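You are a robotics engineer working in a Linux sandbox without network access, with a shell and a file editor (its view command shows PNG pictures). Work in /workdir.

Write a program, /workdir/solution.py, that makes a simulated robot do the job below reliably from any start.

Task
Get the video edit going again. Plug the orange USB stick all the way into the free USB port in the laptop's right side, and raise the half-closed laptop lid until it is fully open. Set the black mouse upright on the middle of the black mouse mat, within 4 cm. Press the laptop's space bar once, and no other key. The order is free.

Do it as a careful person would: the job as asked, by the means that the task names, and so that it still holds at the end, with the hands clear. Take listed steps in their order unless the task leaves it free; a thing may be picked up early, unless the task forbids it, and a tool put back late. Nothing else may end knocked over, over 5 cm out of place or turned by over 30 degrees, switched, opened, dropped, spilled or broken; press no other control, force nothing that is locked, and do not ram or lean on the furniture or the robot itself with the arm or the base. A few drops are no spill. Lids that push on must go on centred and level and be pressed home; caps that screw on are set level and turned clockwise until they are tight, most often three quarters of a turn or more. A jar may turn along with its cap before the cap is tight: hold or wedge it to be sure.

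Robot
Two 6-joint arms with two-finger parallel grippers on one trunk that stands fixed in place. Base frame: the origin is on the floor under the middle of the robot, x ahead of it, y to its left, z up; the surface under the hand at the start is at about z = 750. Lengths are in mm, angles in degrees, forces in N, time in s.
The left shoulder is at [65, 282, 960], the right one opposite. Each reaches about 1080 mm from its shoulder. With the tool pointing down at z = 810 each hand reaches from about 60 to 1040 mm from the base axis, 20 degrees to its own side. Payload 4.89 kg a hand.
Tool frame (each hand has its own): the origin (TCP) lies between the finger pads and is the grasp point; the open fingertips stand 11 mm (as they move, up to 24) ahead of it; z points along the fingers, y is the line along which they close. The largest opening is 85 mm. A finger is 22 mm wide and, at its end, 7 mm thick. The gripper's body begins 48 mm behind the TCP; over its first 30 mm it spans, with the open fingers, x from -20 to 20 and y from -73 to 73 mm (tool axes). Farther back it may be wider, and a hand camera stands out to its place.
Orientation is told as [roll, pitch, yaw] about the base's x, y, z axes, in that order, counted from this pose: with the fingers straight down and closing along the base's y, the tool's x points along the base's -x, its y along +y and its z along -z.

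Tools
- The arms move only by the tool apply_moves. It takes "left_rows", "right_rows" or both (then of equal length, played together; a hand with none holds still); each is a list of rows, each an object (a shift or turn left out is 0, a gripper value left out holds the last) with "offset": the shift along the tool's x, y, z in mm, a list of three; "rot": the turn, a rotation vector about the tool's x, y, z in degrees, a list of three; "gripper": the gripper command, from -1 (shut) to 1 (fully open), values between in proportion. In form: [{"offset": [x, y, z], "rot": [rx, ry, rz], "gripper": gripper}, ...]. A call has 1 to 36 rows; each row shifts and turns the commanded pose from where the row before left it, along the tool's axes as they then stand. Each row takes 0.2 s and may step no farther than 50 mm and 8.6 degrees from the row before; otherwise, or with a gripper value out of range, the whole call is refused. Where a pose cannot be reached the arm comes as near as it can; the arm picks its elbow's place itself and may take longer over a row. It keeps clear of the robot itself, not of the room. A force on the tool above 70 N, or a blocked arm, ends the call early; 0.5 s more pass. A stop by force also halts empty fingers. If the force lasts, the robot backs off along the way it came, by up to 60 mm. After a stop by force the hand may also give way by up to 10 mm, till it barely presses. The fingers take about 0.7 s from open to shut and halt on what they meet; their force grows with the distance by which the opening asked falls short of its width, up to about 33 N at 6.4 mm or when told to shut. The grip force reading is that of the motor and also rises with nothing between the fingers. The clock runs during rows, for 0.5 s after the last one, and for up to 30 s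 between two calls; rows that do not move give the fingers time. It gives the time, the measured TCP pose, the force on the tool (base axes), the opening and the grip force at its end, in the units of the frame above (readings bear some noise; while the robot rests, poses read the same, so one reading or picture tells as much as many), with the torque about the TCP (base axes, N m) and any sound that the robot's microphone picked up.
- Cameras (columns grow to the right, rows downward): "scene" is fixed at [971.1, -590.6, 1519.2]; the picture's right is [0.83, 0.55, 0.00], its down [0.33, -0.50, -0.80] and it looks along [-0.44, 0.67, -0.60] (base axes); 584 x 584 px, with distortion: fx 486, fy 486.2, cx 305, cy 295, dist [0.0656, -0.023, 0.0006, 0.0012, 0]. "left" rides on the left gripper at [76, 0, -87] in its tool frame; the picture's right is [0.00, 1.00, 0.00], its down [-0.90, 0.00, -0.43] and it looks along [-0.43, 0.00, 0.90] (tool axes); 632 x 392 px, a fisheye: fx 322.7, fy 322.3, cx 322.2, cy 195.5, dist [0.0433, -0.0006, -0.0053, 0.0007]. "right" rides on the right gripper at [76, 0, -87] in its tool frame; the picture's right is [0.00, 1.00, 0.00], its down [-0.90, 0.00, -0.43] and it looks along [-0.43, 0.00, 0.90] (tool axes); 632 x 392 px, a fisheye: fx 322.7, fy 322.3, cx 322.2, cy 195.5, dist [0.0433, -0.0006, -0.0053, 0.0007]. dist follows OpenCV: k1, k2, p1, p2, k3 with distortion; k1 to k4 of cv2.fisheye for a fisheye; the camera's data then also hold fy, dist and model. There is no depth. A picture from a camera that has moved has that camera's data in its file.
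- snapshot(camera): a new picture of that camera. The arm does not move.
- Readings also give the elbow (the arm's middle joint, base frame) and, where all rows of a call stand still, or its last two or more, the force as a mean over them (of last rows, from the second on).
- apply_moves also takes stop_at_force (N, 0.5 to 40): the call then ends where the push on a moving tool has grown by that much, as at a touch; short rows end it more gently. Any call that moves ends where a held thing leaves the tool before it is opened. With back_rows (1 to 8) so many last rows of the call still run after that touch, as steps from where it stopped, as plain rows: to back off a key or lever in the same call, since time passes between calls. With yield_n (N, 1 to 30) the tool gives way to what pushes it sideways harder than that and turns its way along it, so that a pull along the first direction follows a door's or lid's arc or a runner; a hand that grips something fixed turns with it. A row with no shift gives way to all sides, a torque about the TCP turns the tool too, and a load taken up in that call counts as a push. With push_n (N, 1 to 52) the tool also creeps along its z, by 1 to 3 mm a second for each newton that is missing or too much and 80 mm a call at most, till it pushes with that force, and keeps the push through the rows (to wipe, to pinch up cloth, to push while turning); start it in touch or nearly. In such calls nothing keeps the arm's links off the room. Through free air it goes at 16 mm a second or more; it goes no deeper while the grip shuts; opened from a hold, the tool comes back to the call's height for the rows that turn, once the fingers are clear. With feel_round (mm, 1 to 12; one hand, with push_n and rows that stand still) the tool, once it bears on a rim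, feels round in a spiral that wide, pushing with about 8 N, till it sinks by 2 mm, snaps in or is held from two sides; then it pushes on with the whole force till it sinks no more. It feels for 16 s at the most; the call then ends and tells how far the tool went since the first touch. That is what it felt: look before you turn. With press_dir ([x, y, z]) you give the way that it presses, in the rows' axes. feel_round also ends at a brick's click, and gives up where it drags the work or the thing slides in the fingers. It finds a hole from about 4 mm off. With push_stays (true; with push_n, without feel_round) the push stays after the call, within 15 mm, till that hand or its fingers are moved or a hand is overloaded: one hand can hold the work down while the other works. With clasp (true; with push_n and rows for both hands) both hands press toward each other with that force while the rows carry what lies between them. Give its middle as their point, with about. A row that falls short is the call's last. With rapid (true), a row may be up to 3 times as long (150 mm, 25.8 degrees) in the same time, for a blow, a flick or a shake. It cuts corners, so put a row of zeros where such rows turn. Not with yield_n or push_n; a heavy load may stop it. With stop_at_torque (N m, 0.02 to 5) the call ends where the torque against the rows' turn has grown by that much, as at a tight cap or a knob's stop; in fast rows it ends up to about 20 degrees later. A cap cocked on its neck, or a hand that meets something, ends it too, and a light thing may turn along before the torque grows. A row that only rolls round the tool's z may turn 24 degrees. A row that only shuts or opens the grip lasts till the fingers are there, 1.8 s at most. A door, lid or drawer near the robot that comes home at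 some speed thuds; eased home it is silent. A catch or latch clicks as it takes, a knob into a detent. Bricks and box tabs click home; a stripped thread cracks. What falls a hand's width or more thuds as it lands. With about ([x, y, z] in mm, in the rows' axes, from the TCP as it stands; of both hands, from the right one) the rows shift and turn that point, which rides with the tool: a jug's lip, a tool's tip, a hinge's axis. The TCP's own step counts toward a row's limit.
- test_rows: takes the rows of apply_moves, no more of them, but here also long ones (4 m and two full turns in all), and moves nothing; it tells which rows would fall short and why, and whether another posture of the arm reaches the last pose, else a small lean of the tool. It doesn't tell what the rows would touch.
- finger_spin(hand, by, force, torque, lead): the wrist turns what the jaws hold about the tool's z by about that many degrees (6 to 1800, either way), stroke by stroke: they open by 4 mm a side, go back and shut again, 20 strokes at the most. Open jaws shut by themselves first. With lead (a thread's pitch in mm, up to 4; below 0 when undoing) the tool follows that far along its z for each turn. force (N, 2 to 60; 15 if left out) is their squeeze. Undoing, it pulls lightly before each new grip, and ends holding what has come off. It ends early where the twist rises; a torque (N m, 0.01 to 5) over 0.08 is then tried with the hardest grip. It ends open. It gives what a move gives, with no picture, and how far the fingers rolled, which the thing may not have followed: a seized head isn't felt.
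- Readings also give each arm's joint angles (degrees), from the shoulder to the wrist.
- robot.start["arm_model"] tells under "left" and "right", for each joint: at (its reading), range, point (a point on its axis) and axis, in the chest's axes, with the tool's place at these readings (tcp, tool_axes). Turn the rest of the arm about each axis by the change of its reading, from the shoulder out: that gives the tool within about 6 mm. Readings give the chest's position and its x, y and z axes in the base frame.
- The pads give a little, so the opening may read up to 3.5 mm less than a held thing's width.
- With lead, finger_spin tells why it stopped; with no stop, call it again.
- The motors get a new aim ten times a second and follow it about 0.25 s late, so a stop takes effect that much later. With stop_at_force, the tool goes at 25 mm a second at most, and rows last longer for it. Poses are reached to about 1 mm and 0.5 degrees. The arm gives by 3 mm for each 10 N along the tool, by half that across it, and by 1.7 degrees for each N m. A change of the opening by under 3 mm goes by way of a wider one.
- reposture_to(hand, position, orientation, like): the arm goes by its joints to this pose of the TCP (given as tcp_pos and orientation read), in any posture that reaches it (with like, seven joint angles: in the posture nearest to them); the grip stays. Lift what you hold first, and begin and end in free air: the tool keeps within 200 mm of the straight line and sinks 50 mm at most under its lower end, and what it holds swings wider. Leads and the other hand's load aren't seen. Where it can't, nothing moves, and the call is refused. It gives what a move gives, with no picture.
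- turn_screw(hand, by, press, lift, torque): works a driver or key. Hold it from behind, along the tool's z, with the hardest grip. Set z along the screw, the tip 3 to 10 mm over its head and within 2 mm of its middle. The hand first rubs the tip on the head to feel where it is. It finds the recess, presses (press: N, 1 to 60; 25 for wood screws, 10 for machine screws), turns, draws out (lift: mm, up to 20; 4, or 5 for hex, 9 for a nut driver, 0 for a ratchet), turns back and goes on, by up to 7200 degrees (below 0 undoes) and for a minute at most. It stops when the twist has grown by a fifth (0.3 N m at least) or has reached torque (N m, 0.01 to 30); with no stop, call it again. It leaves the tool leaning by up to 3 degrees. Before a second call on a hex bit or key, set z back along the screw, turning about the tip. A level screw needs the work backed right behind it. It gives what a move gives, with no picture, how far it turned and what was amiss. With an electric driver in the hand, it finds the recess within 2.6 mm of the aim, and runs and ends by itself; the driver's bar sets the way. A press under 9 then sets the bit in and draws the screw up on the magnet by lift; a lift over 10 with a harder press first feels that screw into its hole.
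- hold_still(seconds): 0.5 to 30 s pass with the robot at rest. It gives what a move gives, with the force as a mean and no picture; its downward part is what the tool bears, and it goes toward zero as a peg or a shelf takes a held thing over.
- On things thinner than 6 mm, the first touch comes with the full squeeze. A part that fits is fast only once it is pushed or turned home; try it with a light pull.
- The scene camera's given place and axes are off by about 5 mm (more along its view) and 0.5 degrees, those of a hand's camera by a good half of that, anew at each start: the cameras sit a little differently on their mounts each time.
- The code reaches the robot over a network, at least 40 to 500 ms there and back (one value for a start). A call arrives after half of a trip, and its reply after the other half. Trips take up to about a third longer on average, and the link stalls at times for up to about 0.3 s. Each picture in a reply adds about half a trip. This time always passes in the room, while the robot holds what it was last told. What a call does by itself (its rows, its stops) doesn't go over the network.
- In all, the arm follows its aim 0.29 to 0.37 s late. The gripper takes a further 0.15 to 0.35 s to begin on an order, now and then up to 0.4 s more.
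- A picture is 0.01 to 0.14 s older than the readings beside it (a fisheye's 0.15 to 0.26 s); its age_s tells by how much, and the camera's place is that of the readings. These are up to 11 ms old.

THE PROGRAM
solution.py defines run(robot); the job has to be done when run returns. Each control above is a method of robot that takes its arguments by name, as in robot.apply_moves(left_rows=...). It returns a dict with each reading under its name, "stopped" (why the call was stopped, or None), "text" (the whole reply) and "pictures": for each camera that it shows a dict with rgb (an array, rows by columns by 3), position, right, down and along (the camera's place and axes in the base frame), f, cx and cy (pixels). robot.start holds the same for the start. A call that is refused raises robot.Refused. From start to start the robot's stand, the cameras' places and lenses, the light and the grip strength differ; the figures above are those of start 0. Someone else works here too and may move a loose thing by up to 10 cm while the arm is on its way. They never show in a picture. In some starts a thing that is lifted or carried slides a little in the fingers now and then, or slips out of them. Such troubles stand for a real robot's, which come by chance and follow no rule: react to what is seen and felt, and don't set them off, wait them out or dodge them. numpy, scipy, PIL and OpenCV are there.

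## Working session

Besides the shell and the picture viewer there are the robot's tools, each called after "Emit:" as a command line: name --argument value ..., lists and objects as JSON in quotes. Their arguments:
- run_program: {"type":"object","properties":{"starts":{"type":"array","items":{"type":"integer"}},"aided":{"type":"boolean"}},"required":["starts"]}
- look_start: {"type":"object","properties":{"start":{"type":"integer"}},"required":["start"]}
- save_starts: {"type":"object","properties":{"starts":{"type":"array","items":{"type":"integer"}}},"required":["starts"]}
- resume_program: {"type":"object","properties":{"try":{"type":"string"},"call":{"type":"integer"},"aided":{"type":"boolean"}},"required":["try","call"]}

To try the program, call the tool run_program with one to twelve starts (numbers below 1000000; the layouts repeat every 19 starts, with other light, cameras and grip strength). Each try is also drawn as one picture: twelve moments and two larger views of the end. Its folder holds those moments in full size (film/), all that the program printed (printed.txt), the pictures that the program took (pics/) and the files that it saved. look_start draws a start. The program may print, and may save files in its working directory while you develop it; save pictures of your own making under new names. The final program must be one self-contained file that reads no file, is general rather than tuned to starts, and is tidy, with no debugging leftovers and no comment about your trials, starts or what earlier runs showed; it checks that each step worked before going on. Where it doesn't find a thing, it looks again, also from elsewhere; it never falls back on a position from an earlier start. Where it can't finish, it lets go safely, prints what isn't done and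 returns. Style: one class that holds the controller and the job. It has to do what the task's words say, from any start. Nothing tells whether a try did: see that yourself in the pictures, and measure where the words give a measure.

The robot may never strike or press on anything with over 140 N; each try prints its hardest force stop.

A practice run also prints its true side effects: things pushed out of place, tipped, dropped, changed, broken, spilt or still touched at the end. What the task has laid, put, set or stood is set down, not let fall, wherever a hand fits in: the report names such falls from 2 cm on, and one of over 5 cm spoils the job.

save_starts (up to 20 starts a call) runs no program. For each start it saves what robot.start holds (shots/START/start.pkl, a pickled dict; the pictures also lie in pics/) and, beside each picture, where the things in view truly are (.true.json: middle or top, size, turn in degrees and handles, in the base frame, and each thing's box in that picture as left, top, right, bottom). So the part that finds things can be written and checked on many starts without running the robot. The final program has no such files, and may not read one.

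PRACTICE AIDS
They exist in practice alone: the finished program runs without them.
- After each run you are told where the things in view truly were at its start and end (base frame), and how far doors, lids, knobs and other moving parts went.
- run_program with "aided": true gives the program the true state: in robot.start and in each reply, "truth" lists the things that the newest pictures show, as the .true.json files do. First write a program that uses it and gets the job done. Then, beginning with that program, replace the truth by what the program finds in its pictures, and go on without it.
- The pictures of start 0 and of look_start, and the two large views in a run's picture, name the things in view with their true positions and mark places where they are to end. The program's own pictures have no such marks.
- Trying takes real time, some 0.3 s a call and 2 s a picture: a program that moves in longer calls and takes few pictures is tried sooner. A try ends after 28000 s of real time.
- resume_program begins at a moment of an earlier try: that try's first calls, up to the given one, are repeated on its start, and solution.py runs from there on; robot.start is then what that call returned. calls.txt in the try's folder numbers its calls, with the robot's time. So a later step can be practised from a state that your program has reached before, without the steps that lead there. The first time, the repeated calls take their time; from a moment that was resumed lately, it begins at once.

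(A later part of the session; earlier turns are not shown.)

```bash
mkdir -p /workdir/dev && cd /workdir && cat > dev/base.py <<'E'
import numpy as np, cv2, pickle
from scipy.spatial.transform import Rotation as Rot
DOWN = np.diag([-1.0, 1.0, -1.0])
def rpy(r=0,p=0,y=0): return Rot.from_euler('xyz',[r,p,y],degrees=True).as_matrix() @ DOWN
def rot(axis,deg): return Rot.from_rotvec(np.array(axis,float)/np.linalg.norm(axis)*deg,degrees=True).as_matrix()
def tilt(yaw,lean):
    "yawed tool leaning so that the fingers point away from the camera side by lean"
    return rpy(0,0,yaw) @ rot([0,1,0],-lean)
class B:
    def __init__(s,robot):
        s.r=robot; s.st=dict(robot.start); s.n=0; s.last=robot.start
    def take(s,rep):
        s.last=rep; s.st.update(rep); return rep
    def pose(s,h):
        return np.array(s.st[h+'_tcp_pos'],float), rpy(*s.st[h+'_orientation'])
    def rows(s,h,way,step=40,turn=7.5,grip=None):
        p,R=s.pose(h); out=[]
        for q,Q in way:
            q=np.array(q,float); Q=R if Q is None else Q
            v=Rot.from_matrix(R.T@Q).as_rotvec(degrees=True)
            n=max(1,int(np.ceil(max(np.linalg.norm(q-p)/step,np.linalg.norm(v)/turn))))
            for i in range(n):
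                row={'offset':(R.T@(q-p)/n).tolist(),'rot':(v/n).tolist()}
                if grip is not None: row['gripper']=grip
                out.append(row); R=R@Rot.from_rotvec(v/n,degrees=True).as_matrix()
            p=q
        return out
    def go(s,h,*way,step=40,turn=7.5,grip=None,settle=1,**kw):
        rows=s.rows(h,way,step,turn,grip)+[{}]*settle
        for i in range(0,len(rows),36):
            rep=s.take(s.r.apply_moves(**{h+'_rows':rows[i:i+36]},**kw))
            if rep['stopped']: break
        p,R=s.pose(h)
        print(h,'at',p,s.st[h+'_orientation'],'F',s.st[h+'_force'],'w',s.st[h+'_gripper_width'],'j',s.st[h+'_joint angles'],rep['stopped'],'t',s.st['clock'])
        return rep
    def grip(s,h,g):
        rep=s.take(s.r.apply_moves(**{h+'_rows':[{'gripper':g}]}))
        print(h,'grip',s.st[h+'_gripper_width'],s.st[h+'_gripper_force'],s.st[h+'_force'],rep['stopped'])
        return rep
    def snap(s,cam,name):
        rep=s.take(s.r.snapshot(camera=cam))
        pic=rep['pictures'][cam]
        cv2.imwrite(name+'.png',pic['rgb'][:,:,::-1])
        pickle.dump(dict(pic=pic,st={k:v for k,v in s.st.items() if k not in('pictures','arm_model')}),open(name+'.pkl','wb'))
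        return pic
    def truth(s,name):
        return s.T.get(name)
E
cat > dev/e1.py <<'E'
def run(robot):
    b=B(robot)
    print(robot.start.get('truth'))
    r=b.go('right',([600,-100,1050],tilt(0,20)))
    print(r['text']); print(r.keys(), r['pictures'].keys())
    b.snap('right','a_over')
    b.go('right',([560,-60,1000],tilt(90,0)))
    b.snap('right','b_over')
    b.go('right',([780,20,930],tilt(90,10)))
    b.snap('right','c_side')
    b.go('right',([790,30,850],tilt(90,30)))
    b.snap('right','d_side')
    b.snap('scene','d_scene')
    b.go('right',([760,0,950],tilt(90,0)),([587,-50,900],tilt(135,0)),([587,-50,830],tilt(179,0)))
    b.snap('right','e_stick')
    b.go('left',([600,250,950],tilt(0,30)))
    b.snap('left','f_lid')
    b.go('left',([640,250,870],tilt(0,45)))
    b.snap('left','g_lid')
    print(b.last['text'])
E
cat dev/base.py dev/e1.py > solution.py
```

```text
(no output)
```

Emit:
run_program --starts '[0]' --aided true

```text
start 0: the program ran to its end; ended at 19 s after 15 calls; force stops 0; side effects: none; picture: runs/002_start0/film.png
truly, at the start (base frame, mm): usb stick middle [587.0, -50.0, 754.0], turned 90.0 degrees; laptop lid middle [827.0, 250.0, 850.0], turned to 30.0 degrees (shut 0.0, open 108.0); computer mouse middle [485.0, -200.0, 761.0], turned -90.0 degrees; mouse mat top [751.0, -99.0, 753.0], turned -99.0 degrees; mouse battery cover middle [461.0, -200.0, 775.0], turned -90.0 degrees; main mouse button middle [515.0, -186.0, 775.0], slid to -0.0 (shut 0.0, open 1.0); scroll wheel middle [517.0, -200.0, 775.0], turned to -0.0 degrees (shut 0.0, open 360.0)
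truly, at the end (base frame, mm): usb stick middle [587.0, -50.0, 754.0], turned 90.0 degrees; laptop lid middle [827.0, 250.0, 850.0], turned to 30.0 degrees (shut 0.0, open 108.0); computer mouse middle [485.0, -200.0, 761.0], turned -90.0 degrees; mouse mat top [751.0, -99.0, 753.0], turned -99.0 degrees; space bar middle [808.0, 257.0, 788.0], slid to -0.0 (shut 0.0, open 1.0); touchpad middle [749.0, 250.0, 776.0], slid to -0.0 (shut 0.0, open 1.0); main mouse button middle [515.0, -186.0, 775.0], slid to -0.0 (shut 0.0, open 1.0); scroll wheel middle [517.0, -200.0, 775.0], turned to -0.0 degrees (shut 0.0, open 360.0); mouse mat middle [751.0, -99.0, 751.0], turned -99.0 degrees; menu mouse button middle [515.0, -215.0, 774.0], slid to -0.0 (shut 0.0, open 1.0); laptop middle [816.0, 250.0, 781.0], turned -90.0 degrees; second alt key middle [808.0, 194.0, 788.0], slid to -0.0 (shut 0.0, open 1.0); alt key middle [808.0, 320.0, 788.0], slid to -0.0 (shut 0.0, open 1.0); second control key middle [808.0, 175.0, 788.0], slid to -0.0 (shut 0.0, open 1.0); mouse battery cover middle [461.0, -200.0, 775.0], turned -90.0 degrees; letter n key middle [827.0, 245.0, 792.0], slid to -0.0 (shut 0.0, open 1.0)
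truly, parts that move: laptop lid turns from 0 (shut) to 108 (open) degrees: 30 at the start, 30 to 30 on the way, 30 at the end; main mouse button slides from 0 (shut) to 1 (open) mm: -0 at the start, -0 to -0 on the way, -0 at the end; scroll wheel turns from 0 (shut) to 360 (open) degrees: -0 at the start, -0 to -0 on the way, -0 at the end; menu mouse button slides from 0 (shut) to 1 (open) mm: -0 at the start, -0 to -0 on the way, -0 at the end; monitor screen turns from 0 (shut) to 20 (open) degrees: -0.1 at the start, -0.1 to -0.1 on the way, -0.1 at the end; right arrow key slides from 0 (shut) to 1 (open) mm: -0 at the start, -0 to -0 on the way, -0 at the end; end key slides from 0 (shut) to 1 (open) mm: -0 at the start, -0 to -0 on the way, -0 at the end; second shift key slides from 0 (shut) to 1 (open) mm: -0 at the start, -0 to -0 on the way, -0 at the end
0, -186.0, 775.0], 'handles': [[515.0, -181.0, 779.0]], 'moves': 'slides', 'axis': [0.0, 0.0, -1.0], 'now': -0.0, 'shut_open': [0.0, 1.0]}, {'name': 'scroll wheel', 'centre': [517.0, -200.0, 775.0], 'handles': [[517.0, -200.0, 786.0]], 'moves': 'turns', 'axis': [0.0, 1.0, 0.0], 'pivot': [517.0, -200.0, 775.0], 'now': -0.0, 'shut_open': [0.0, 360.0]}]
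right at [ 601.1 -100.3 1051.1] [0.0, -20.1, -0.1] F [-0.1, -0.8, 0.6] w 85.2 j [21.0, 10.6, 0.0, 99.0, 128.4, 97.1, 19.9] None t 2.1
clock: 2.1
left_tcp_pos: [473.8, 299.7, 1186.0]
left_orientation: [0.0, 0.0, 0.0]
left_force: [0.0, -0.6, 0.3]
left_ft_torque: [-0.01, -0.02, -0.01]
left_gripper_width: 85.0
left_gripper_force: 0.0
left_joint angles: [-1.9, -10.8, 0.0, 93.4, 82.6, 90.0, -1.9]
left_elbow: [-18.1, 410.4, 1378.7]
right_tcp_pos: [601.1, -100.3, 1051.1]
right_orientation: [0.0, -20.1, -0.1]
right_force: [-0.1, -0.8, 0.6]
right_ft_torque: [0.01, 0.01, 0.01]
right_gripper_width: 85.2
right_gripper_force: 0.1
right_joint angles: [21.0, 10.6, 0.0, 99.0, 128.4, 97.1, 19.9]
right_elbow: [129.1, -386.8, 1376.8]
right joints allow a turn about the tool's z of: [150.0, -190.0]
chest position: [0.1, -0.1, 960.0]
chest axes: [[1.0, 0.0, 0.0001], [0.0, 1.0, 0.0], [-0.0001, 0.0, 1.0]]
dict_keys(['stopped', 'text', 'clock', 'left_tcp_pos', 'left_orientation', 'left_force', 'left_ft_torque', 'left_gripper_width', 'left_gripper_force', 'left_joint angles', 'left_elbow', 'right_tcp_pos', 'right_orientation', 'right_force', 'right_ft_torque', 'right_gripper_width', 'right_gripper_force', 'right_joint angles', 'right_elbow', "right joints allow a turn about the tool's z of", 'chest position', 'chest axes', 'truth', 'pictures']) dict_keys([])
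right at [559.2 -60.4 999. ] [0.0, -0.1, 90.2] F [-0.1, 0.2, -0.1] w 85.2 j [23.2, 17.6, 0.0, 90.8, 108.4, 89.9, -67.0] None t 5.7
right at [779.3  19.2 929.6] [0.3, -9.7, 90.0] F [-0.8, 0.0, -0.1] w 85.2 j [19.6, 50.2, 0.0, 50.0, 103.2, 80.7, -70.2] None t 8.1
right at [790.2  29.8 850.5] [-0.2, -30.0, 89.7] F [-0.4, 0.1, 1.2] w 85.2 j [14.6, 52.6, 0.0, 63.6, 124.9, 61.1, -72.8] None t 9.9
right at [588.5 -49.5 829.4] [-0.2, -0.1, 179.0] F [-0.4, 0.1, -0.2] w 85.2 j [22.9, 32.3, 0.0, 96.8, 129.2, 89.8, -156.1] None t 14.6
left at [598.9 248.8 950.5] [0.0, -29.9, 0.2] F [-0.3, -0.6, 0.2] w 85.0 j [5.1, 8.2, 0.0, 125.3, 163.3, 92.6, 4.6] None t 17.0
left at [641.8 249.7 871.1] [-0.1, -44.9, 0.0] F [-0.7, 0.3, 0.2] w 85.0 j [4.9, 28.4, 0.0, 129.0, 202.2, 93.4, 3.5] None t 18.6
taken
```

```bash
cd /workdir; ls -R runs/002_start0 | head -70; cat runs/002_start0/calls.txt | cut -c1-200; cat > dev/mk.py <<'E'
import sys,cv2,numpy as np
# mk.py out cols scale files...
out,cols,sc=sys.argv[1],int(sys.argv[2]),float(sys.argv[3])
ims=[cv2.imread(f) for f in sys.argv[4:]]
ims=[cv2.resize(i,None,fx=sc,fy=sc,interpolation=cv2.INTER_CUBIC if sc>1 else cv2.INTER_AREA) for i in ims]
for i,f in zip(ims,sys.argv[4:]): cv2.putText(i,f.split('/')[-1][:-4],(5,15),0,0.5,(0,255,0),1)
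H=max(i.shape[0] for i in ims); W=max(i.shape[1] for i in ims)
ims=[np.pad(i,((0,H-i.shape[0]),(0,W-i.shape[1]),(0,0))) for i in ims]
while len(ims)%cols: ims.append(np.zeros_like(ims[0]))
cv2.imwrite(out,np.vstack([np.hstack(ims[j:j+cols]) for j in range(0,len(ims),cols)]))
E
cd runs/002_start0; f=$(find . -name 'a_over.png' | head -1); d=$(dirname $f); python3 ../../dev/mk.py /tmp/v.png 2 1.3 $d/b_over.png $d/c_side.png $d/d_side.png $d/e_stick.png $d/f_lid.png $d/g_lid.png
```

```text
runs/002_start0:
a_over.pkl
a_over.png
b_over.pkl
b_over.png
c_side.pkl
c_side.png
calls.txt
d_scene.pkl
d_scene.png
d_side.pkl
d_side.png
e_stick.pkl
e_stick.png
f_lid.pkl
f_lid.png
film
film.png
g_lid.pkl
g_lid.png
pics
printed.txt
solution.py

runs/002_start0/film:
00_0s.png
01_0s.png
02_6s.png
03_6s.png
04_6s.png
05_10s.png
06_10s.png
07_17s.png
08_17s.png
09_17s.png
10_19s.png
11_19s.png

runs/002_start0/pics:
000_left.json
000_left.png
000_right.json
000_right.png
000_scene.json
000_scene.png
002_right.json
002_right.png
005_right.json
005_right.png
007_right.json
007_right.png
009_right.json
009_right.png
010_scene.json
010_scene.png
012_right.json
012_right.png
015_left.json
015_left.png
017_left.json
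017_left.png
1 2.1 s apply_moves
2 2.2 s snapshot
3 5.7 s apply_moves
4 5.8 s snapshot
5 8.1 s apply_moves
6 8.2 s snapshot
7 9.9 s apply_moves
8 9.9 s snapshot
9 10.0 s snapshot
10 14.6 s apply_moves
11 14.7 s snapshot
12 17.0 s apply_moves
13 17.1 s snapshot
14 18.6 s apply_moves
15 18.6 s snapshot
```

View /tmp/v.png

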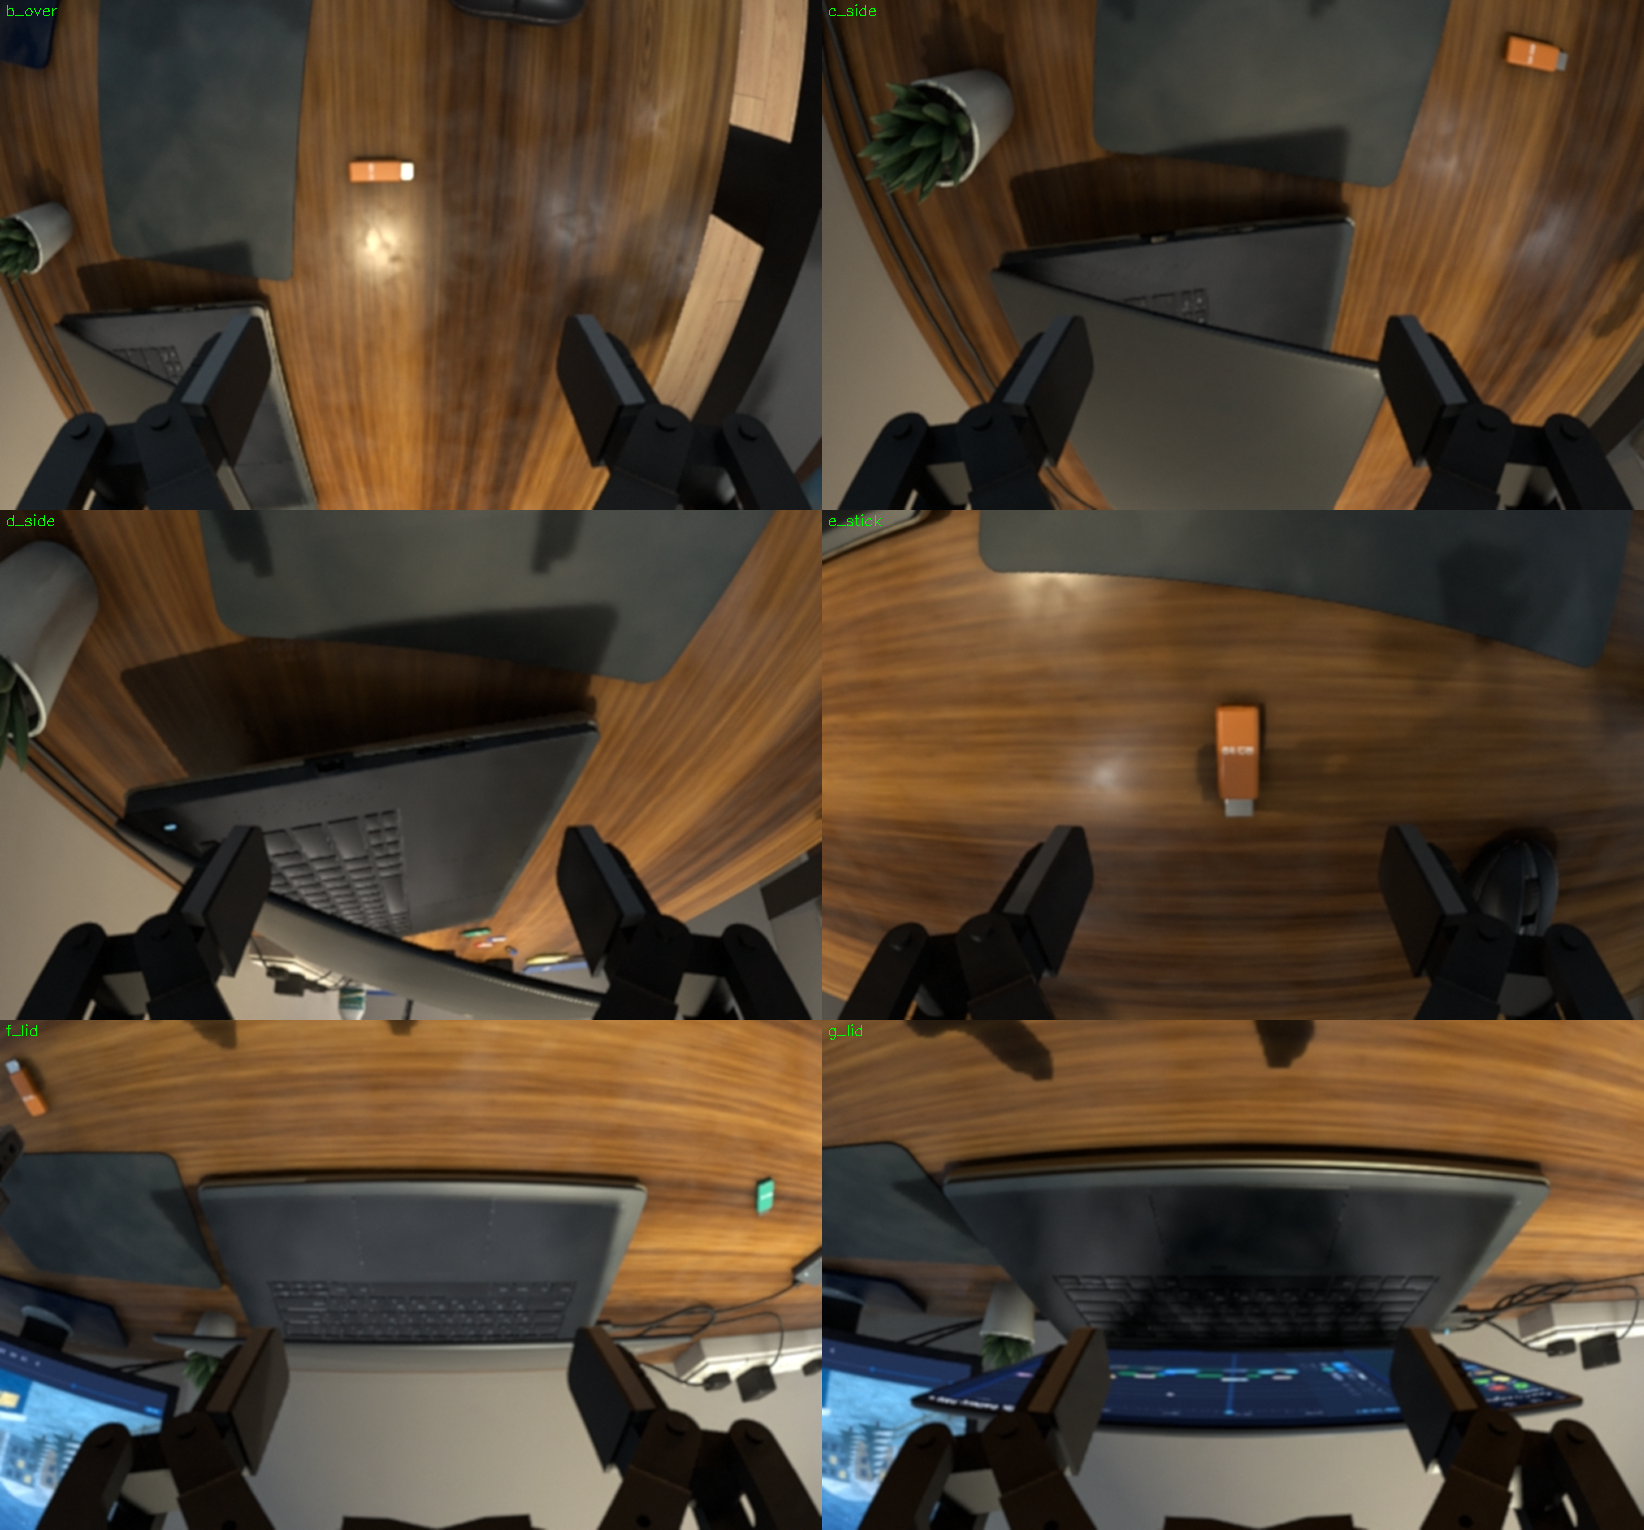

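```bash
cd /workdir; cat > dev/e2.py <<'E'
def run(robot):
    b=B(robot)
    b.go('right',([600,-100,1000],tilt(45,0)),([780,0,930],tilt(90,20)))
    b.go('right',([810,50,840],tilt(90,40)))
    b.snap('right','a')
    b.go('right',([815,60,825],tilt(90,50)))
    b.snap('right','b')
    b.go('right',([815,60,815],tilt(90,58)))
    b.snap('right','c')
    b.go('right',([815,55,810],tilt(90,20)))
    b.snap('right','d')
    b.snap('scene','s')
    b.go('right',([815,55,800],tilt(90,0)))
    b.snap('right','e')
    b.go('right',([780,30,900],tilt(90,0)))
    print(b.last['truth'])
E
cat dev/base.py dev/e2.py > solution.py
cat > dev/crop.py <<'E'
import sys,cv2,numpy as np
# crop.py out cols scale gamma file:x0,y0,x1,y1 ...
out,cols,sc,g=sys.argv[1],int(sys.argv[2]),float(sys.argv[3]),float(sys.argv[4])
ims=[]
for a in sys.argv[5:]:
    f,*r=a.split(':'); im=cv2.imread(f)
    if r:
        x0,y0,x1,y1=map(int,r[0].split(',')); im=im[y0:y1,x0:x1]
    im=cv2.resize(im.astype(np.float32),None,fx=sc,fy=sc,interpolation=cv2.INTER_CUBIC).clip(0,255)
    im=(255*(im/255)**g).astype(np.uint8)
    cv2.putText(im,f.split('/')[-1][:-4],(5,15),0,0.5,(0,255,0),1); ims.append(im)
H=max(i.shape[0] for i in ims); W=max(i.shape[1] for i in ims)
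ims=[np.pad(i,((0,H-i.shape[0]),(0,W-i.shape[1]),(0,0))) for i in ims]
while len(ims)%cols: ims.append(np.zeros_like(ims[0]))
cv2.imwrite(out,np.vstack([np.hstack(ims[j:j+cols]) for j in range(0,len(ims),cols)]))
E
```

```text
(no output)
```

Emit:
run_program --starts '[0]' --aided true

```text
start 0: the program ran to its end; ended at 14 s after 13 calls; force stops 0; side effects: none; picture: runs/003_start0/film.png
truly, at the start (base frame, mm): usb stick middle [587.0, -50.0, 754.0], turned 90.0 degrees; laptop lid middle [827.0, 250.0, 850.0], turned to 30.0 degrees (shut 0.0, open 108.0); computer mouse middle [485.0, -200.0, 761.0], turned -90.0 degrees; mouse mat top [751.0, -99.0, 753.0], turned -99.0 degrees; mouse battery cover middle [461.0, -200.0, 775.0], turned -90.0 degrees; main mouse button middle [515.0, -186.0, 775.0], slid to -0.0 (shut 0.0, open 1.0); scroll wheel middle [517.0, -200.0, 775.0], turned to -0.0 degrees (shut 0.0, open 360.0)
truly, at the end (base frame, mm): usb stick middle [587.0, -50.0, 754.0], turned 90.0 degrees; right usb port middle [826.0, 76.0, 788.0], turned 0.0 degrees; laptop lid middle [827.0, 250.0, 850.0], turned to 29.8 degrees (shut 0.0, open 108.0); computer mouse middle [485.0, -200.0, 761.0], turned -90.0 degrees; mouse mat top [751.0, -99.0, 753.0], turned -99.0 degrees; right arrow key middle [804.0, 120.0, 787.0], slid to -0.0 (shut 0.0, open 1.0); end key middle [813.0, 120.0, 789.0], slid to -0.0 (shut 0.0, open 1.0); second shift key middle [827.0, 136.0, 792.0], slid to -0.0 (shut 0.0, open 1.0); enter key middle [846.0, 131.0, 796.0], slid to -0.0 (shut 0.0, open 1.0); mouse mat middle [751.0, -99.0, 751.0], turned -99.0 degrees; potted succulent middle [942.0, -15.0, 803.0], turned -90.0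 degrees; laptop middle [816.0, 250.0, 781.0], turned -90.0 degrees; touchpad middle [749.0, 250.0, 776.0], slid to -0.0 (shut 0.0, open 1.0); monitor mains cord middle [1069.0, 185.0, 768.0]; video cord middle [1015.0, 270.0, 766.0]; main mouse button middle [515.0, -186.0, 775.0], slid to -0.0 (shut 0.0, open 1.0)
truly, parts that move: laptop lid turns from 0 (shut) to 108 (open) degrees: 30 at the start, 29.8 to 30 on the way, 29.8 at the end; main mouse button slides from 0 (shut) to 1 (open) mm: -0 at the start, -0 to -0 on the way, -0 at the end; scroll wheel turns from 0 (shut) to 360 (open) degrees: -0 at the start, -0 to -0 on the way, -0 at the end; end key slides from 0 (shut) to 1 (open) mm: -0 at the start, -0 to -0 on the way, -0 at the end; right arrow key slides from 0 (shut) to 1 (open) mm: -0 at the start, -0 to -0 on the way, -0 at the end; second shift key slides from 0 (shut) to 1 (open) mm: -0 at the start, -0 to -0 on the way, -0 at the end; touchpad slides from 0 (shut) to 1 (open) mm: -0 at the start, -0 to -0 on the way, -0 at the end; monitor screen turns from 0 (shut) to 20 (open) degrees: -0.1 at the start, -0.1 to -0.1 on the way, -0.1 at the end
size': [15.0, 6.0, 9.0], 'yaw': 0.0, 'tilt': 90, 'foot_top_z': [783.0, 792.0]}, {'name': 'laptop lid', 'centre': [827.0, 250.0, 850.0], 'handles': [[712.0, 250.0, 888.0]], 'moves': 'turns', 'axis': [0.0, 1.0, 0.0], 'pivot': [926.0, 250.0, 809.0], 'now': 29.8, 'shut_open': [0.0, 108.0]}, {'name': 'computer mouse', 'centre': [485.0, -200.0, 761.0], 'size': [67.0, 110.0, 22.0], 'yaw': -90.0, 'tilt': 0, 'foot_top_z': [750.0, 772.0]}, {'name': 'mouse mat', 'top': [751.0, -99.0, 753.0], 'size': [250.0, 170.0], 'yaw': -99.0}, {'name': 'right arrow key', 'centre': [804.0, 120.0, 787.0], 'handles': [[804.0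, 120.0, 788.0]], 'moves': 'slides', 'axis': [0.2, 0.0, -0.98], 'now': -0.0, 'shut_open': [0.0, 1.0]}, {'name': 'end key', 'centre': [813.0, 120.0, 789.0], 'handles': [[813.0, 120.0, 790.0]], 'moves': 'slides', 'axis': [0.2, 0.0, -0.98], 'now': -0.0, 'shut_open': [0.0, 1.0]}, {'name': 'down arrow key', 'centre': [804.0, 138.0, 787.0], 'handles': [[804.0, 138.0, 788.0]], 'moves': 'slides', 'axis': [0.2, 0.0, -0.98], 'now': -0.0, 'shut_open': [0.0, 1.0]}, {'name': 'second shift key', 'centre': [827.0, 136.0, 792.0], 'handles': [[827.0, 136.0, 793.0]], 'moves': 'slides', 'axis': [0.2, 0.0, -0.98], 'now': -0.0, 'shut_open': [0.0, 1.0]}, {'name': 'up arrow key', 'centre': [813.0, 138.0, 789.0], 'handles': [[813.0, 138.0, 790.0]], 'moves': 'slides', 'axis': [0.2, 0.0, -0.98], 'now': -0.0, 'shut_open': [0.0, 1.0]}, {'name': 'enter key', 'centre': [846.0, 131.0, 796.0], 'handles': [[845.0, 131.0, 797.0]], 'moves': 'slides', 'axis': [0.2, 0.0, -0.98], 'now': -0.0, 'shut_open': [0.0, 1.0]}, {'name': 'backslash key', 'centre': [864.0, 124.0, 800.0], 'handles': [[864.0, 124.0, 801.0]], 'moves': 'slides', 'axis': [0.2, 0.0, -0.98], 'now': -0.0, 'shut_open': [0.0, 1.0]}, {'name': 'left arrow key', 'centre': [804.0, 157.0, 787.0], 'handles': [[804.0, 157.0, 788.0]], 'moves': 'slides', 'axis': [0.2, 0.0, -0.98], 'now': -0.0, 'shut_open': [0.0, 1.0]}, {'name': 'home key', 'centre': [813.0, 157.0, 789.0], 'handles': [[813.0, 157.0, 790.0]], 'moves': 'slides', 'axis': [0.2, 0.0, -0.98], 'now': -0.0, 'shut_open': [0.0, 1.0]}, {'name': 'backspace key', 'centre': [883.0, 129.0, 804.0], 'handles': [[883.0, 129.0, 805.0]], 'moves': 'slides', 'axis': [0.2, 0.0, -0.98], 'now': -0.0, 'shut_open': [0.0, 1.0]}, {'name': 'right bracket key', 'centre': [864.0, 148.0, 800.0], 'handles': [[864.0, 148.0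, 801.0]], 'moves': 'slides', 'axis': [0.2, 0.0, -0.98], 'now': -0.0, 'shut_open': [0.0, 1.0]}]
```

```bash
cd /workdir/runs/003_start0; cut -c1-200 printed.txt | head -8; python3 ../../dev/crop.py /tmp/v.png 2 1.3 0.5 a.png b.png c.png d.png e.png s.png:150,150,584,542
```

```text
right at [7.804e+02 2.000e-01 9.286e+02] [0.3, -20.0, 90.0] F [-0.2, -0.8, 0.5] w 85.2 j [15.4, 46.5, 0.0, 59.2, 110.9, 70.7, -73.7] None t 3.7
right at [813.7  50.5 839.3] [-0.3, -39.8, 89.9] F [-0.1, -0.8, 0.0] w 85.2 j [13.3, 57.7, 0.0, 59.9, 128.8, 51.6, -72.6] None t 5.3
right at [814.3  60.4 826.7] [0.1, -50.1, 90.0] F [0.0, -0.3, 0.3] w 85.2 j [11.8, 60.7, 0.0, 61.7, 136.0, 41.3, -72.0] None t 6.7
right at [813.5  58.5 814.6] [-0.5, -58.1, 90.5] F [-1.0, 0.2, 0.9] w 85.2 j [10.3, 63.5, 0.0, 63.4, 143.1, 33.4, -71.1] None t 8.1
right at [813.8  55.6 810.8] [0.2, -19.8, 90.2] F [-0.9, 0.4, 0.1] w 85.2 j [18.5, 61.5, 0.0, 48.7, 116.5, 71.2, -70.7] None t 10.2
right at [815.3  53.4 800. ] [0.1, -0.7, 89.9] F [0.0, -3.5, -0.2] w 85.2 j [23.3, 68.4, 0.0, 32.6, 101.2, 89.4, -66.6] None t 12.0
right at [780.3  30.6 901.7] [-0.2, 0.3, 89.9] F [0.4, 0.1, 0.1] w 85.2 j [23.1, 55.6, 0.0, 42.6, 98.4, 90.3, -66.8] None t 13.6
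[{'name': 'usb stick', 'centre': [587.0, -50.0, 754.0], 'size': [17.0, 8.0, 51.0], 'yaw': 90.0, 'tilt': 90, 'foot_top_z': [750.0, 758.0]}, {'name': 'right usb port', 'centre': [826.0, 76.0, 788.0], 's
```

View /tmp/v.png

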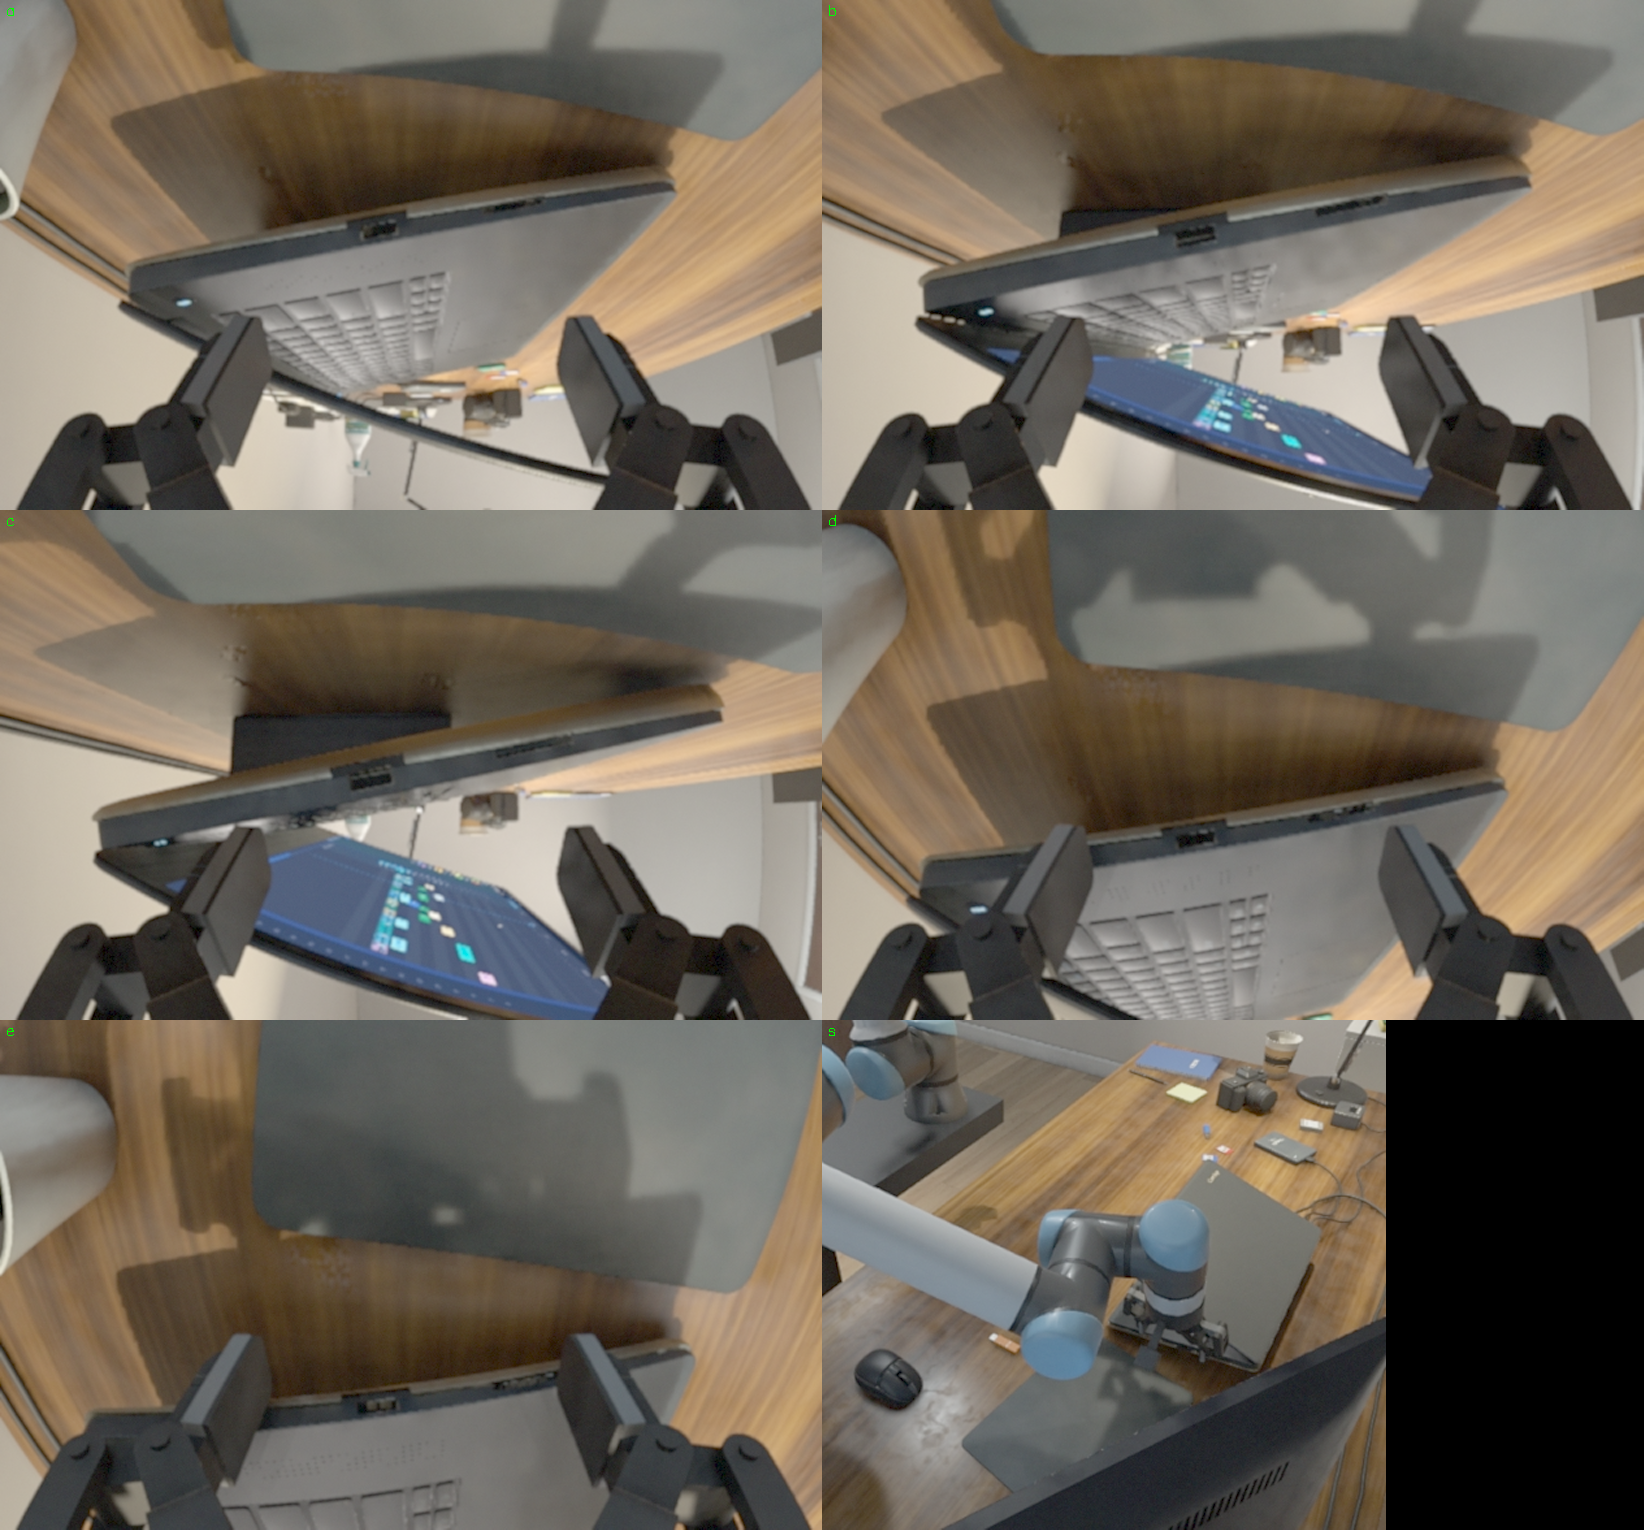

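```bash
cd /workdir; cat > dev/e3.py <<'E'
np.set_printoptions(suppress=True,precision=2)
def run(robot):
    b=B(robot)
    b.go('left',([520,250,800],tilt(0,0)),grip=-1)
    for g,lean in ((-1,0),(-0.6,0),(-0.3,0),(0.55,0),(1,0),(-1,30),(-1,45)):
        b.go('left',([520,250,795],tilt(0,lean)),grip=g,settle=5)
        b.go('left',([520,250,750],None),step=2,stop_at_force=3)
        r=b.take(robot.hold_still(seconds=0.5)); print('  g',g,'lean',lean,r['left_tcp_pos'],r['left_orientation'],r['left_force'],r['left_gripper_width'])
        b.go('left',([520,250,795],None))
    R=tilt(0,60)
    b.go('left',([600,250,860],R),grip=-1)
    b.snap('left','a')
    piv=np.array([926,250,809.])
    def tcp(a,r=215):
        a=np.radians(a); return piv+r*np.array([-np.cos(a),0,np.sin(a)])-R@np.array([11,0,24.])*[1,1,1]*0-R@np.array([-11,0,24.])
    b.go('left',(tcp(12),R))
    b.snap('left','b')
    for a in list(range(16,88,6))+list(range(88,102,1)):
        b.go('left',(tcp(a),R),step=10,settle=2)
        print('   a',a)
        if a in (40,70): b.snap('left','c%d'%a); b.snap('scene','s%d'%a)
        if np.linalg.norm(b.st['left_force'])>9 and a>85: break
    b.snap('scene','s')
    p,R=b.pose('left')
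    b.go('left',(p+[-60,0,0],R),([700,250,950],tilt(0,20)))
    b.snap('left','d')
    b.go('left',([800,250,880],tilt(0,20)))
    b.snap('left','e')
    print([t for t in b.last['truth'] if t['name'] in('laptop','space bar','laptop lid')])
E
cat dev/base.py dev/e3.py > solution.py
```

```text
(no output)
```

Emit:
run_program --starts '[0]' --aided true

```text
start 0: the program ran to its end; ended at 104 s after 68 calls; force stops 0; side effects: none; picture: runs/004_start0/film.png
truly, at the start (base frame, mm): usb stick middle [587.0, -50.0, 754.0], turned 90.0 degrees; laptop lid middle [827.0, 250.0, 850.0], turned to 30.0 degrees (shut 0.0, open 108.0); computer mouse middle [485.0, -200.0, 761.0], turned -90.0 degrees; mouse mat top [751.0, -99.0, 753.0], turned -99.0 degrees; mouse battery cover middle [461.0, -200.0, 775.0], turned -90.0 degrees; main mouse button middle [515.0, -186.0, 775.0], slid to -0.0 (shut 0.0, open 1.0); scroll wheel middle [517.0, -200.0, 775.0], turned to -0.0 degrees (shut 0.0, open 360.0)
truly, at the end (base frame, mm): usb stick middle [587.0, -50.0, 754.0], turned 90.0 degrees; laptop lid middle [952.0, 250.0, 913.0], turned to 111.1 degrees (shut 0.0, open 108.0); computer mouse middle [485.0, -200.0, 761.0], turned -90.0 degrees; mouse mat top [751.0, -99.0, 753.0], turned -99.0 degrees; space bar middle [809.0, 257.0, 788.0], slid to -0.0 (shut 0.0, open 1.0); letter n key middle [827.0, 245.0, 792.0], slid to -0.0 (shut 0.0, open 1.0); letter b key middle [827.0, 264.0, 792.0], slid to -0.0 (shut 0.0, open 1.0); letter m key middle [827.0, 227.0, 792.0], slid to -0.0 (shut 0.0, open 1.0); letter h key middle [846.0, 254.0, 796.0], slid to -0.0 (shut 0.0, open 1.0); letter j key middle [846.0, 236.0,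 796.0], slid to -0.0 (shut 0.0, open 1.0); letter v key middle [827.0, 282.0, 792.0], slid to -0.0 (shut 0.0, open 1.0); letter g key middle [846.0, 273.0, 796.0], slid to -0.0 (shut 0.0, open 1.0); letter k key middle [846.0, 217.0, 796.0], slid to -0.0 (shut 0.0, open 1.0); laptop middle [816.0, 250.0, 781.0], turned -90.0 degrees; comma key middle [827.0, 208.0, 792.0], slid to -0.0 (shut 0.0, open 1.0); letter u key middle [865.0, 241.0, 800.0], slid to -0.0 (shut 0.0, open 1.0)
truly, parts that move: laptop lid turns from 0 (shut) to 108 (open) degrees: 30 at the start, 30 to 111.1 on the way, 111.1 at the end; main mouse button slides from 0 (shut) to 1 (open) mm: -0 at the start, -0 to -0 on the way, -0 at the end; scroll wheel turns from 0 (shut) to 360 (open) degrees: -0 at the start, -0 to -0 on the way, -0 at the end; touchpad slides from 0 (shut) to 1 (open) mm: -0 at the start, -0 to -0 on the way, -0 at the end; right arrow key slides from 0 (shut) to 1 (open) mm: -0 at the start, -0 to -0 on the way, -0 at the end; end key slides from 0 (shut) to 1 (open) mm: -0 at the start, -0 to -0 on the way, -0 at the end; second shift key slides from 0 (shut) to 1 (open) mm: -0 at the start, -0 to -0 on the way, -0 at the end; space bar slides from 0 (shut) to 1 (open) mm: -0 at the start, -0 to -0 on the way, -0 at the end
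38.9, 0.0, 87.0, 185.8, 92.9, 1.6] None t 83.7
   a 89
left at [ 899.8  250.6 1027.2] [0.1, -59.9, 0.1] F [-1.7, 0.7, -0.6] w 0.0 j [3.3, 39.3, 0.0, 86.0, 185.2, 93.0, 1.7] None t 84.9
   a 90
left at [ 903.7  249.7 1026.6] [0.0, -60.1, -0.4] F [-2.3, 0.2, -0.1] w 0.0 j [3.1, 39.8, 0.0, 85.4, 185.3, 92.4, 1.4] None t 86.2
   a 91
left at [ 906.2  249.4 1026.4] [0.0, -60.1, 0.2] F [-2.8, 1.1, -0.2] w 0.0 j [3.3, 40.1, 0.0, 84.8, 184.9, 93.1, 1.8] None t 87.5
   a 92
left at [ 911.9  250.  1025.8] [0.0, -60.2, 0.1] F [-1.5, 0.2, 0.8] w 0.0 j [3.2, 40.8, 0.0, 83.7, 184.7, 93.0, 1.7] None t 88.8
   a 93
left at [ 913.8  250.1 1024.7] [0.0, -60.1, 0.1] F [-2.9, -0.6, 0.7] w 0.0 j [3.2, 41.1, 0.0, 83.3, 184.5, 92.9, 1.7] None t 90.1
   a 94
left at [ 919.   250.  1025.4] [-0.5, -59.6, 0.1] F [-2.6, 0.6, -0.7] w 0.0 j [3.0, 41.4, 0.0, 82.2, 183.3, 92.1, 1.6] None t 91.4
   a 95
left at [ 922.1  249.7 1025.2] [0.0, -60.1, 0.1] F [-2.0, 0.0, 0.5] w 0.0 j [3.2, 42.0, 0.0, 81.6, 183.7, 92.9, 1.6] None t 92.7
   a 96
left at [ 925.2  249.9 1025. ] [0.0, -60.0, 0.1] F [-3.1, 0.2, -0.4] w 0.0 j [3.2, 42.3, 0.0, 80.9, 183.2, 92.9, 1.6] None t 94.0
   a 97
left at [ 930.8  250.2 1025.2] [0.0, -60.1, 0.1] F [-1.2, 0.0, -0.2] w 0.0 j [3.1, 42.9, 0.0, 79.8, 182.7, 92.8, 1.6] None t 95.3
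   a 98
left at [ 933.9  249.2 1023.1] [0.7, -59.9, -0.8] F [-1.6, -0.1, 0.6] w 0.0 j [3.2, 43.5, 0.0, 79.0, 182.3, 92.8, 1.2] None t 96.7
   a 99
left at [ 937.3  250.  1023.5] [-0.1, -60.2, -0.1] F [-2.5, -0.9, -0.3] w 0.0 j [3.0, 43.8, 0.0, 78.5, 182.5, 92.4, 1.5] None t 97.9
   a 100
left at [ 940.8  250.6 1022.3] [-0.7, -59.8, 0.9] F [-1.7, -1.0, 0.4] w 0.0 j [3.0, 44.2, 0.0, 77.6, 181.6, 92.7, 2.0] None t 99.2
   a 101
left at [698.9 251.7 950.1] [0.3, -20.0, 0.0] F [-0.8, -0.5, 0.4] w 0.0 j [3.6, 19.9, 0.0, 103.5, 143.4, 91.6, 3.4] None t 101.8
left at [801.3 249.2 880.8] [0.3, -19.9, 0.0] F [0.7, -0.1, 0.1] w 0.0 j [3.3, 36.7, 0.0, 88.7, 145.2, 91.4, 3.1] None t 103.6
[{'name': 'laptop lid', 'centre': [952.0, 250.0, 913.0], 'handles': [[972.0, 250.0, 1032.0]], 'moves': 'turns', 'axis': [0.0, 1.0, 0.0], 'pivot': [926.0, 250.0, 809.0], 'now': 111.1, 'shut_open': [0.0, 108.0]}, {'name': 'space bar', 'centre': [809.0, 257.0, 788.0], 'handles': [[809.0, 257.0, 789.0]], 'moves': 'slides', 'axis': [0.2, 0.0, -0.98], 'now': -0.0, 'shut_open': [0.0, 1.0]}, {'name': 'laptop', 'centre': [816.0, 250.0, 781.0], 'size': [357.0, 232.0, 19.0], 'yaw': -90.0, 'tilt': 12, 'foot_top_z': [748.0, 814.0]}]
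```

```bash
cd /workdir/runs/004_start0; grep -E "^  g " printed.txt; grep -A1 -E "^   a" printed.txt | grep left | cut -c1-95 | head -14; sed -n '28,34p' calls.txt; tail -12 calls.txt; python3 ../../dev/crop.py /tmp/v.png 2 1.2 0.7 a.png b.png c40.png c70.png d.png e.png
```

```text
  g -1 lean 0 [520.6, 251.5, 774.0] [0.0, 0.1, 0.0] [0.3, -0.6, -0.4] 0.0
  g -0.6 lean 0 [520.9, 249.4, 774.2] [-0.1, -0.1, 0.0] [-0.5, -0.5, 0.1] 16.8
  g -0.3 lean 0 [520.2, 251.0, 773.6] [0.4, 0.2, 0.0] [-0.1, 0.7, 0.4] 30.1
  g 0.55 lean 0 [520.9, 249.0, 767.5] [0.0, -0.1, 0.0] [0.6, -0.1, 1.2] 65.9
  g 1 lean 0 [518.6, 250.7, 761.2] [0.0, -0.1, 0.0] [0.6, 0.3, 0.8] 85.3
  g -1 lean 30 [519.9, 250.5, 776.4] [-0.2, -29.8, 0.0] [-0.7, -0.7, 0.1] 0.0
  g -1 lean 45 [519.7, 250.0, 774.9] [0.5, -44.7, -0.4] [0.1, 0.6, -0.4] 0.0
left at [698.9 250.4 891.1] [-0.1, -60.3, 0.0] F [-1.3, -1.2, -2.7] w 0.0 j [4.6, 38.2, 0.0, 12
left at [710.  250.5 913.3] [0.0, -60.1, 0.0] F [-0.8, -0.7, -4.5] w 0.0 j [4.6, 35.3, 0.0, 121
left at [721.3 250.3 930.9] [0.0, -59.9, 0.0] F [-1.8, -1.7, -4.1] w 0.0 j [4.5, 33.5, 0.0, 119
left at [735.1 249.9 948.4] [0.0, -59.9, 0.1] F [-2.8, 0.6, -3.4] w 0.0 j [4.4, 32.2, 0.0, 116.
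left at [748.7 251.  968.3] [0.0, -60.0, 0.0] F [-1.7, -0.6, -3.2] w 0.0 j [4.1, 30.7, 0.0, 114
left at [768.1 249.7 980.9] [0.0, -60.1, 0.1] F [-3.0, 0.8, -2.1] w 0.0 j [4.2, 31.0, 0.0, 111.
left at [787.3 249.4 993.8] [0.0, -60.0, 0.2] F [-2.8, 1.6, -2.8] w 0.0 j [4.1, 31.2, 0.0, 107.
left at [ 804.7  249.6 1005.3] [0.0, -60.0, 0.2] F [-2.3, 1.1, -1.7] w 0.0 j [3.9, 31.7, 0.0, 1
left at [ 826.   249.5 1014.2] [0.1, -60.0, -0.3] F [-3.9, 0.1, -0.2] w 0.0 j [3.6, 32.8, 0.0, 
left at [ 849.1  249.7 1020.3] [0.0, -60.0, -0.4] F [-2.5, -1.6, -0.6] w 0.0 j [3.4, 34.6, 0.0,
left at [ 868.9  250.2 1024.6] [0.0, -59.9, 0.1] F [-2.3, -1.6, -1.0] w 0.0 j [3.4, 36.3, 0.0, 
left at [ 892.   249.  1025.5] [0.0, -60.0, 0.1] F [-1.5, 1.2, 0.7] w 0.0 j [3.4, 38.7, 0.0, 87
left at [ 895.3  251.  1026.4] [0.0, -60.0, 0.0] F [-2.1, -0.7, -0.4] w 0.0 j [3.2, 38.9, 0.0, 
left at [ 899.8  250.6 1027.2] [0.1, -59.9, 0.1] F [-1.7, 0.7, -0.6] w 0.0 j [3.3, 39.3, 0.0, 8
28 55.8 s hold_still
29 56.9 s apply_moves
30 58.4 s apply_moves
31 58.5 s snapshot
32 60.0 s apply_moves
33 60.1 s snapshot
34 61.6 s apply_moves
57 91.4 s apply_moves
58 92.7 s apply_moves
59 94.0 s apply_moves
60 95.3 s apply_moves
61 96.7 s apply_moves
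62 97.9 s apply_moves
63 99.2 s apply_moves
64 99.3 s snapshot
65 101.8 s apply_moves
66 101.9 s snapshot
67 103.6 s apply_moves
68 103.7 s snapshot
```

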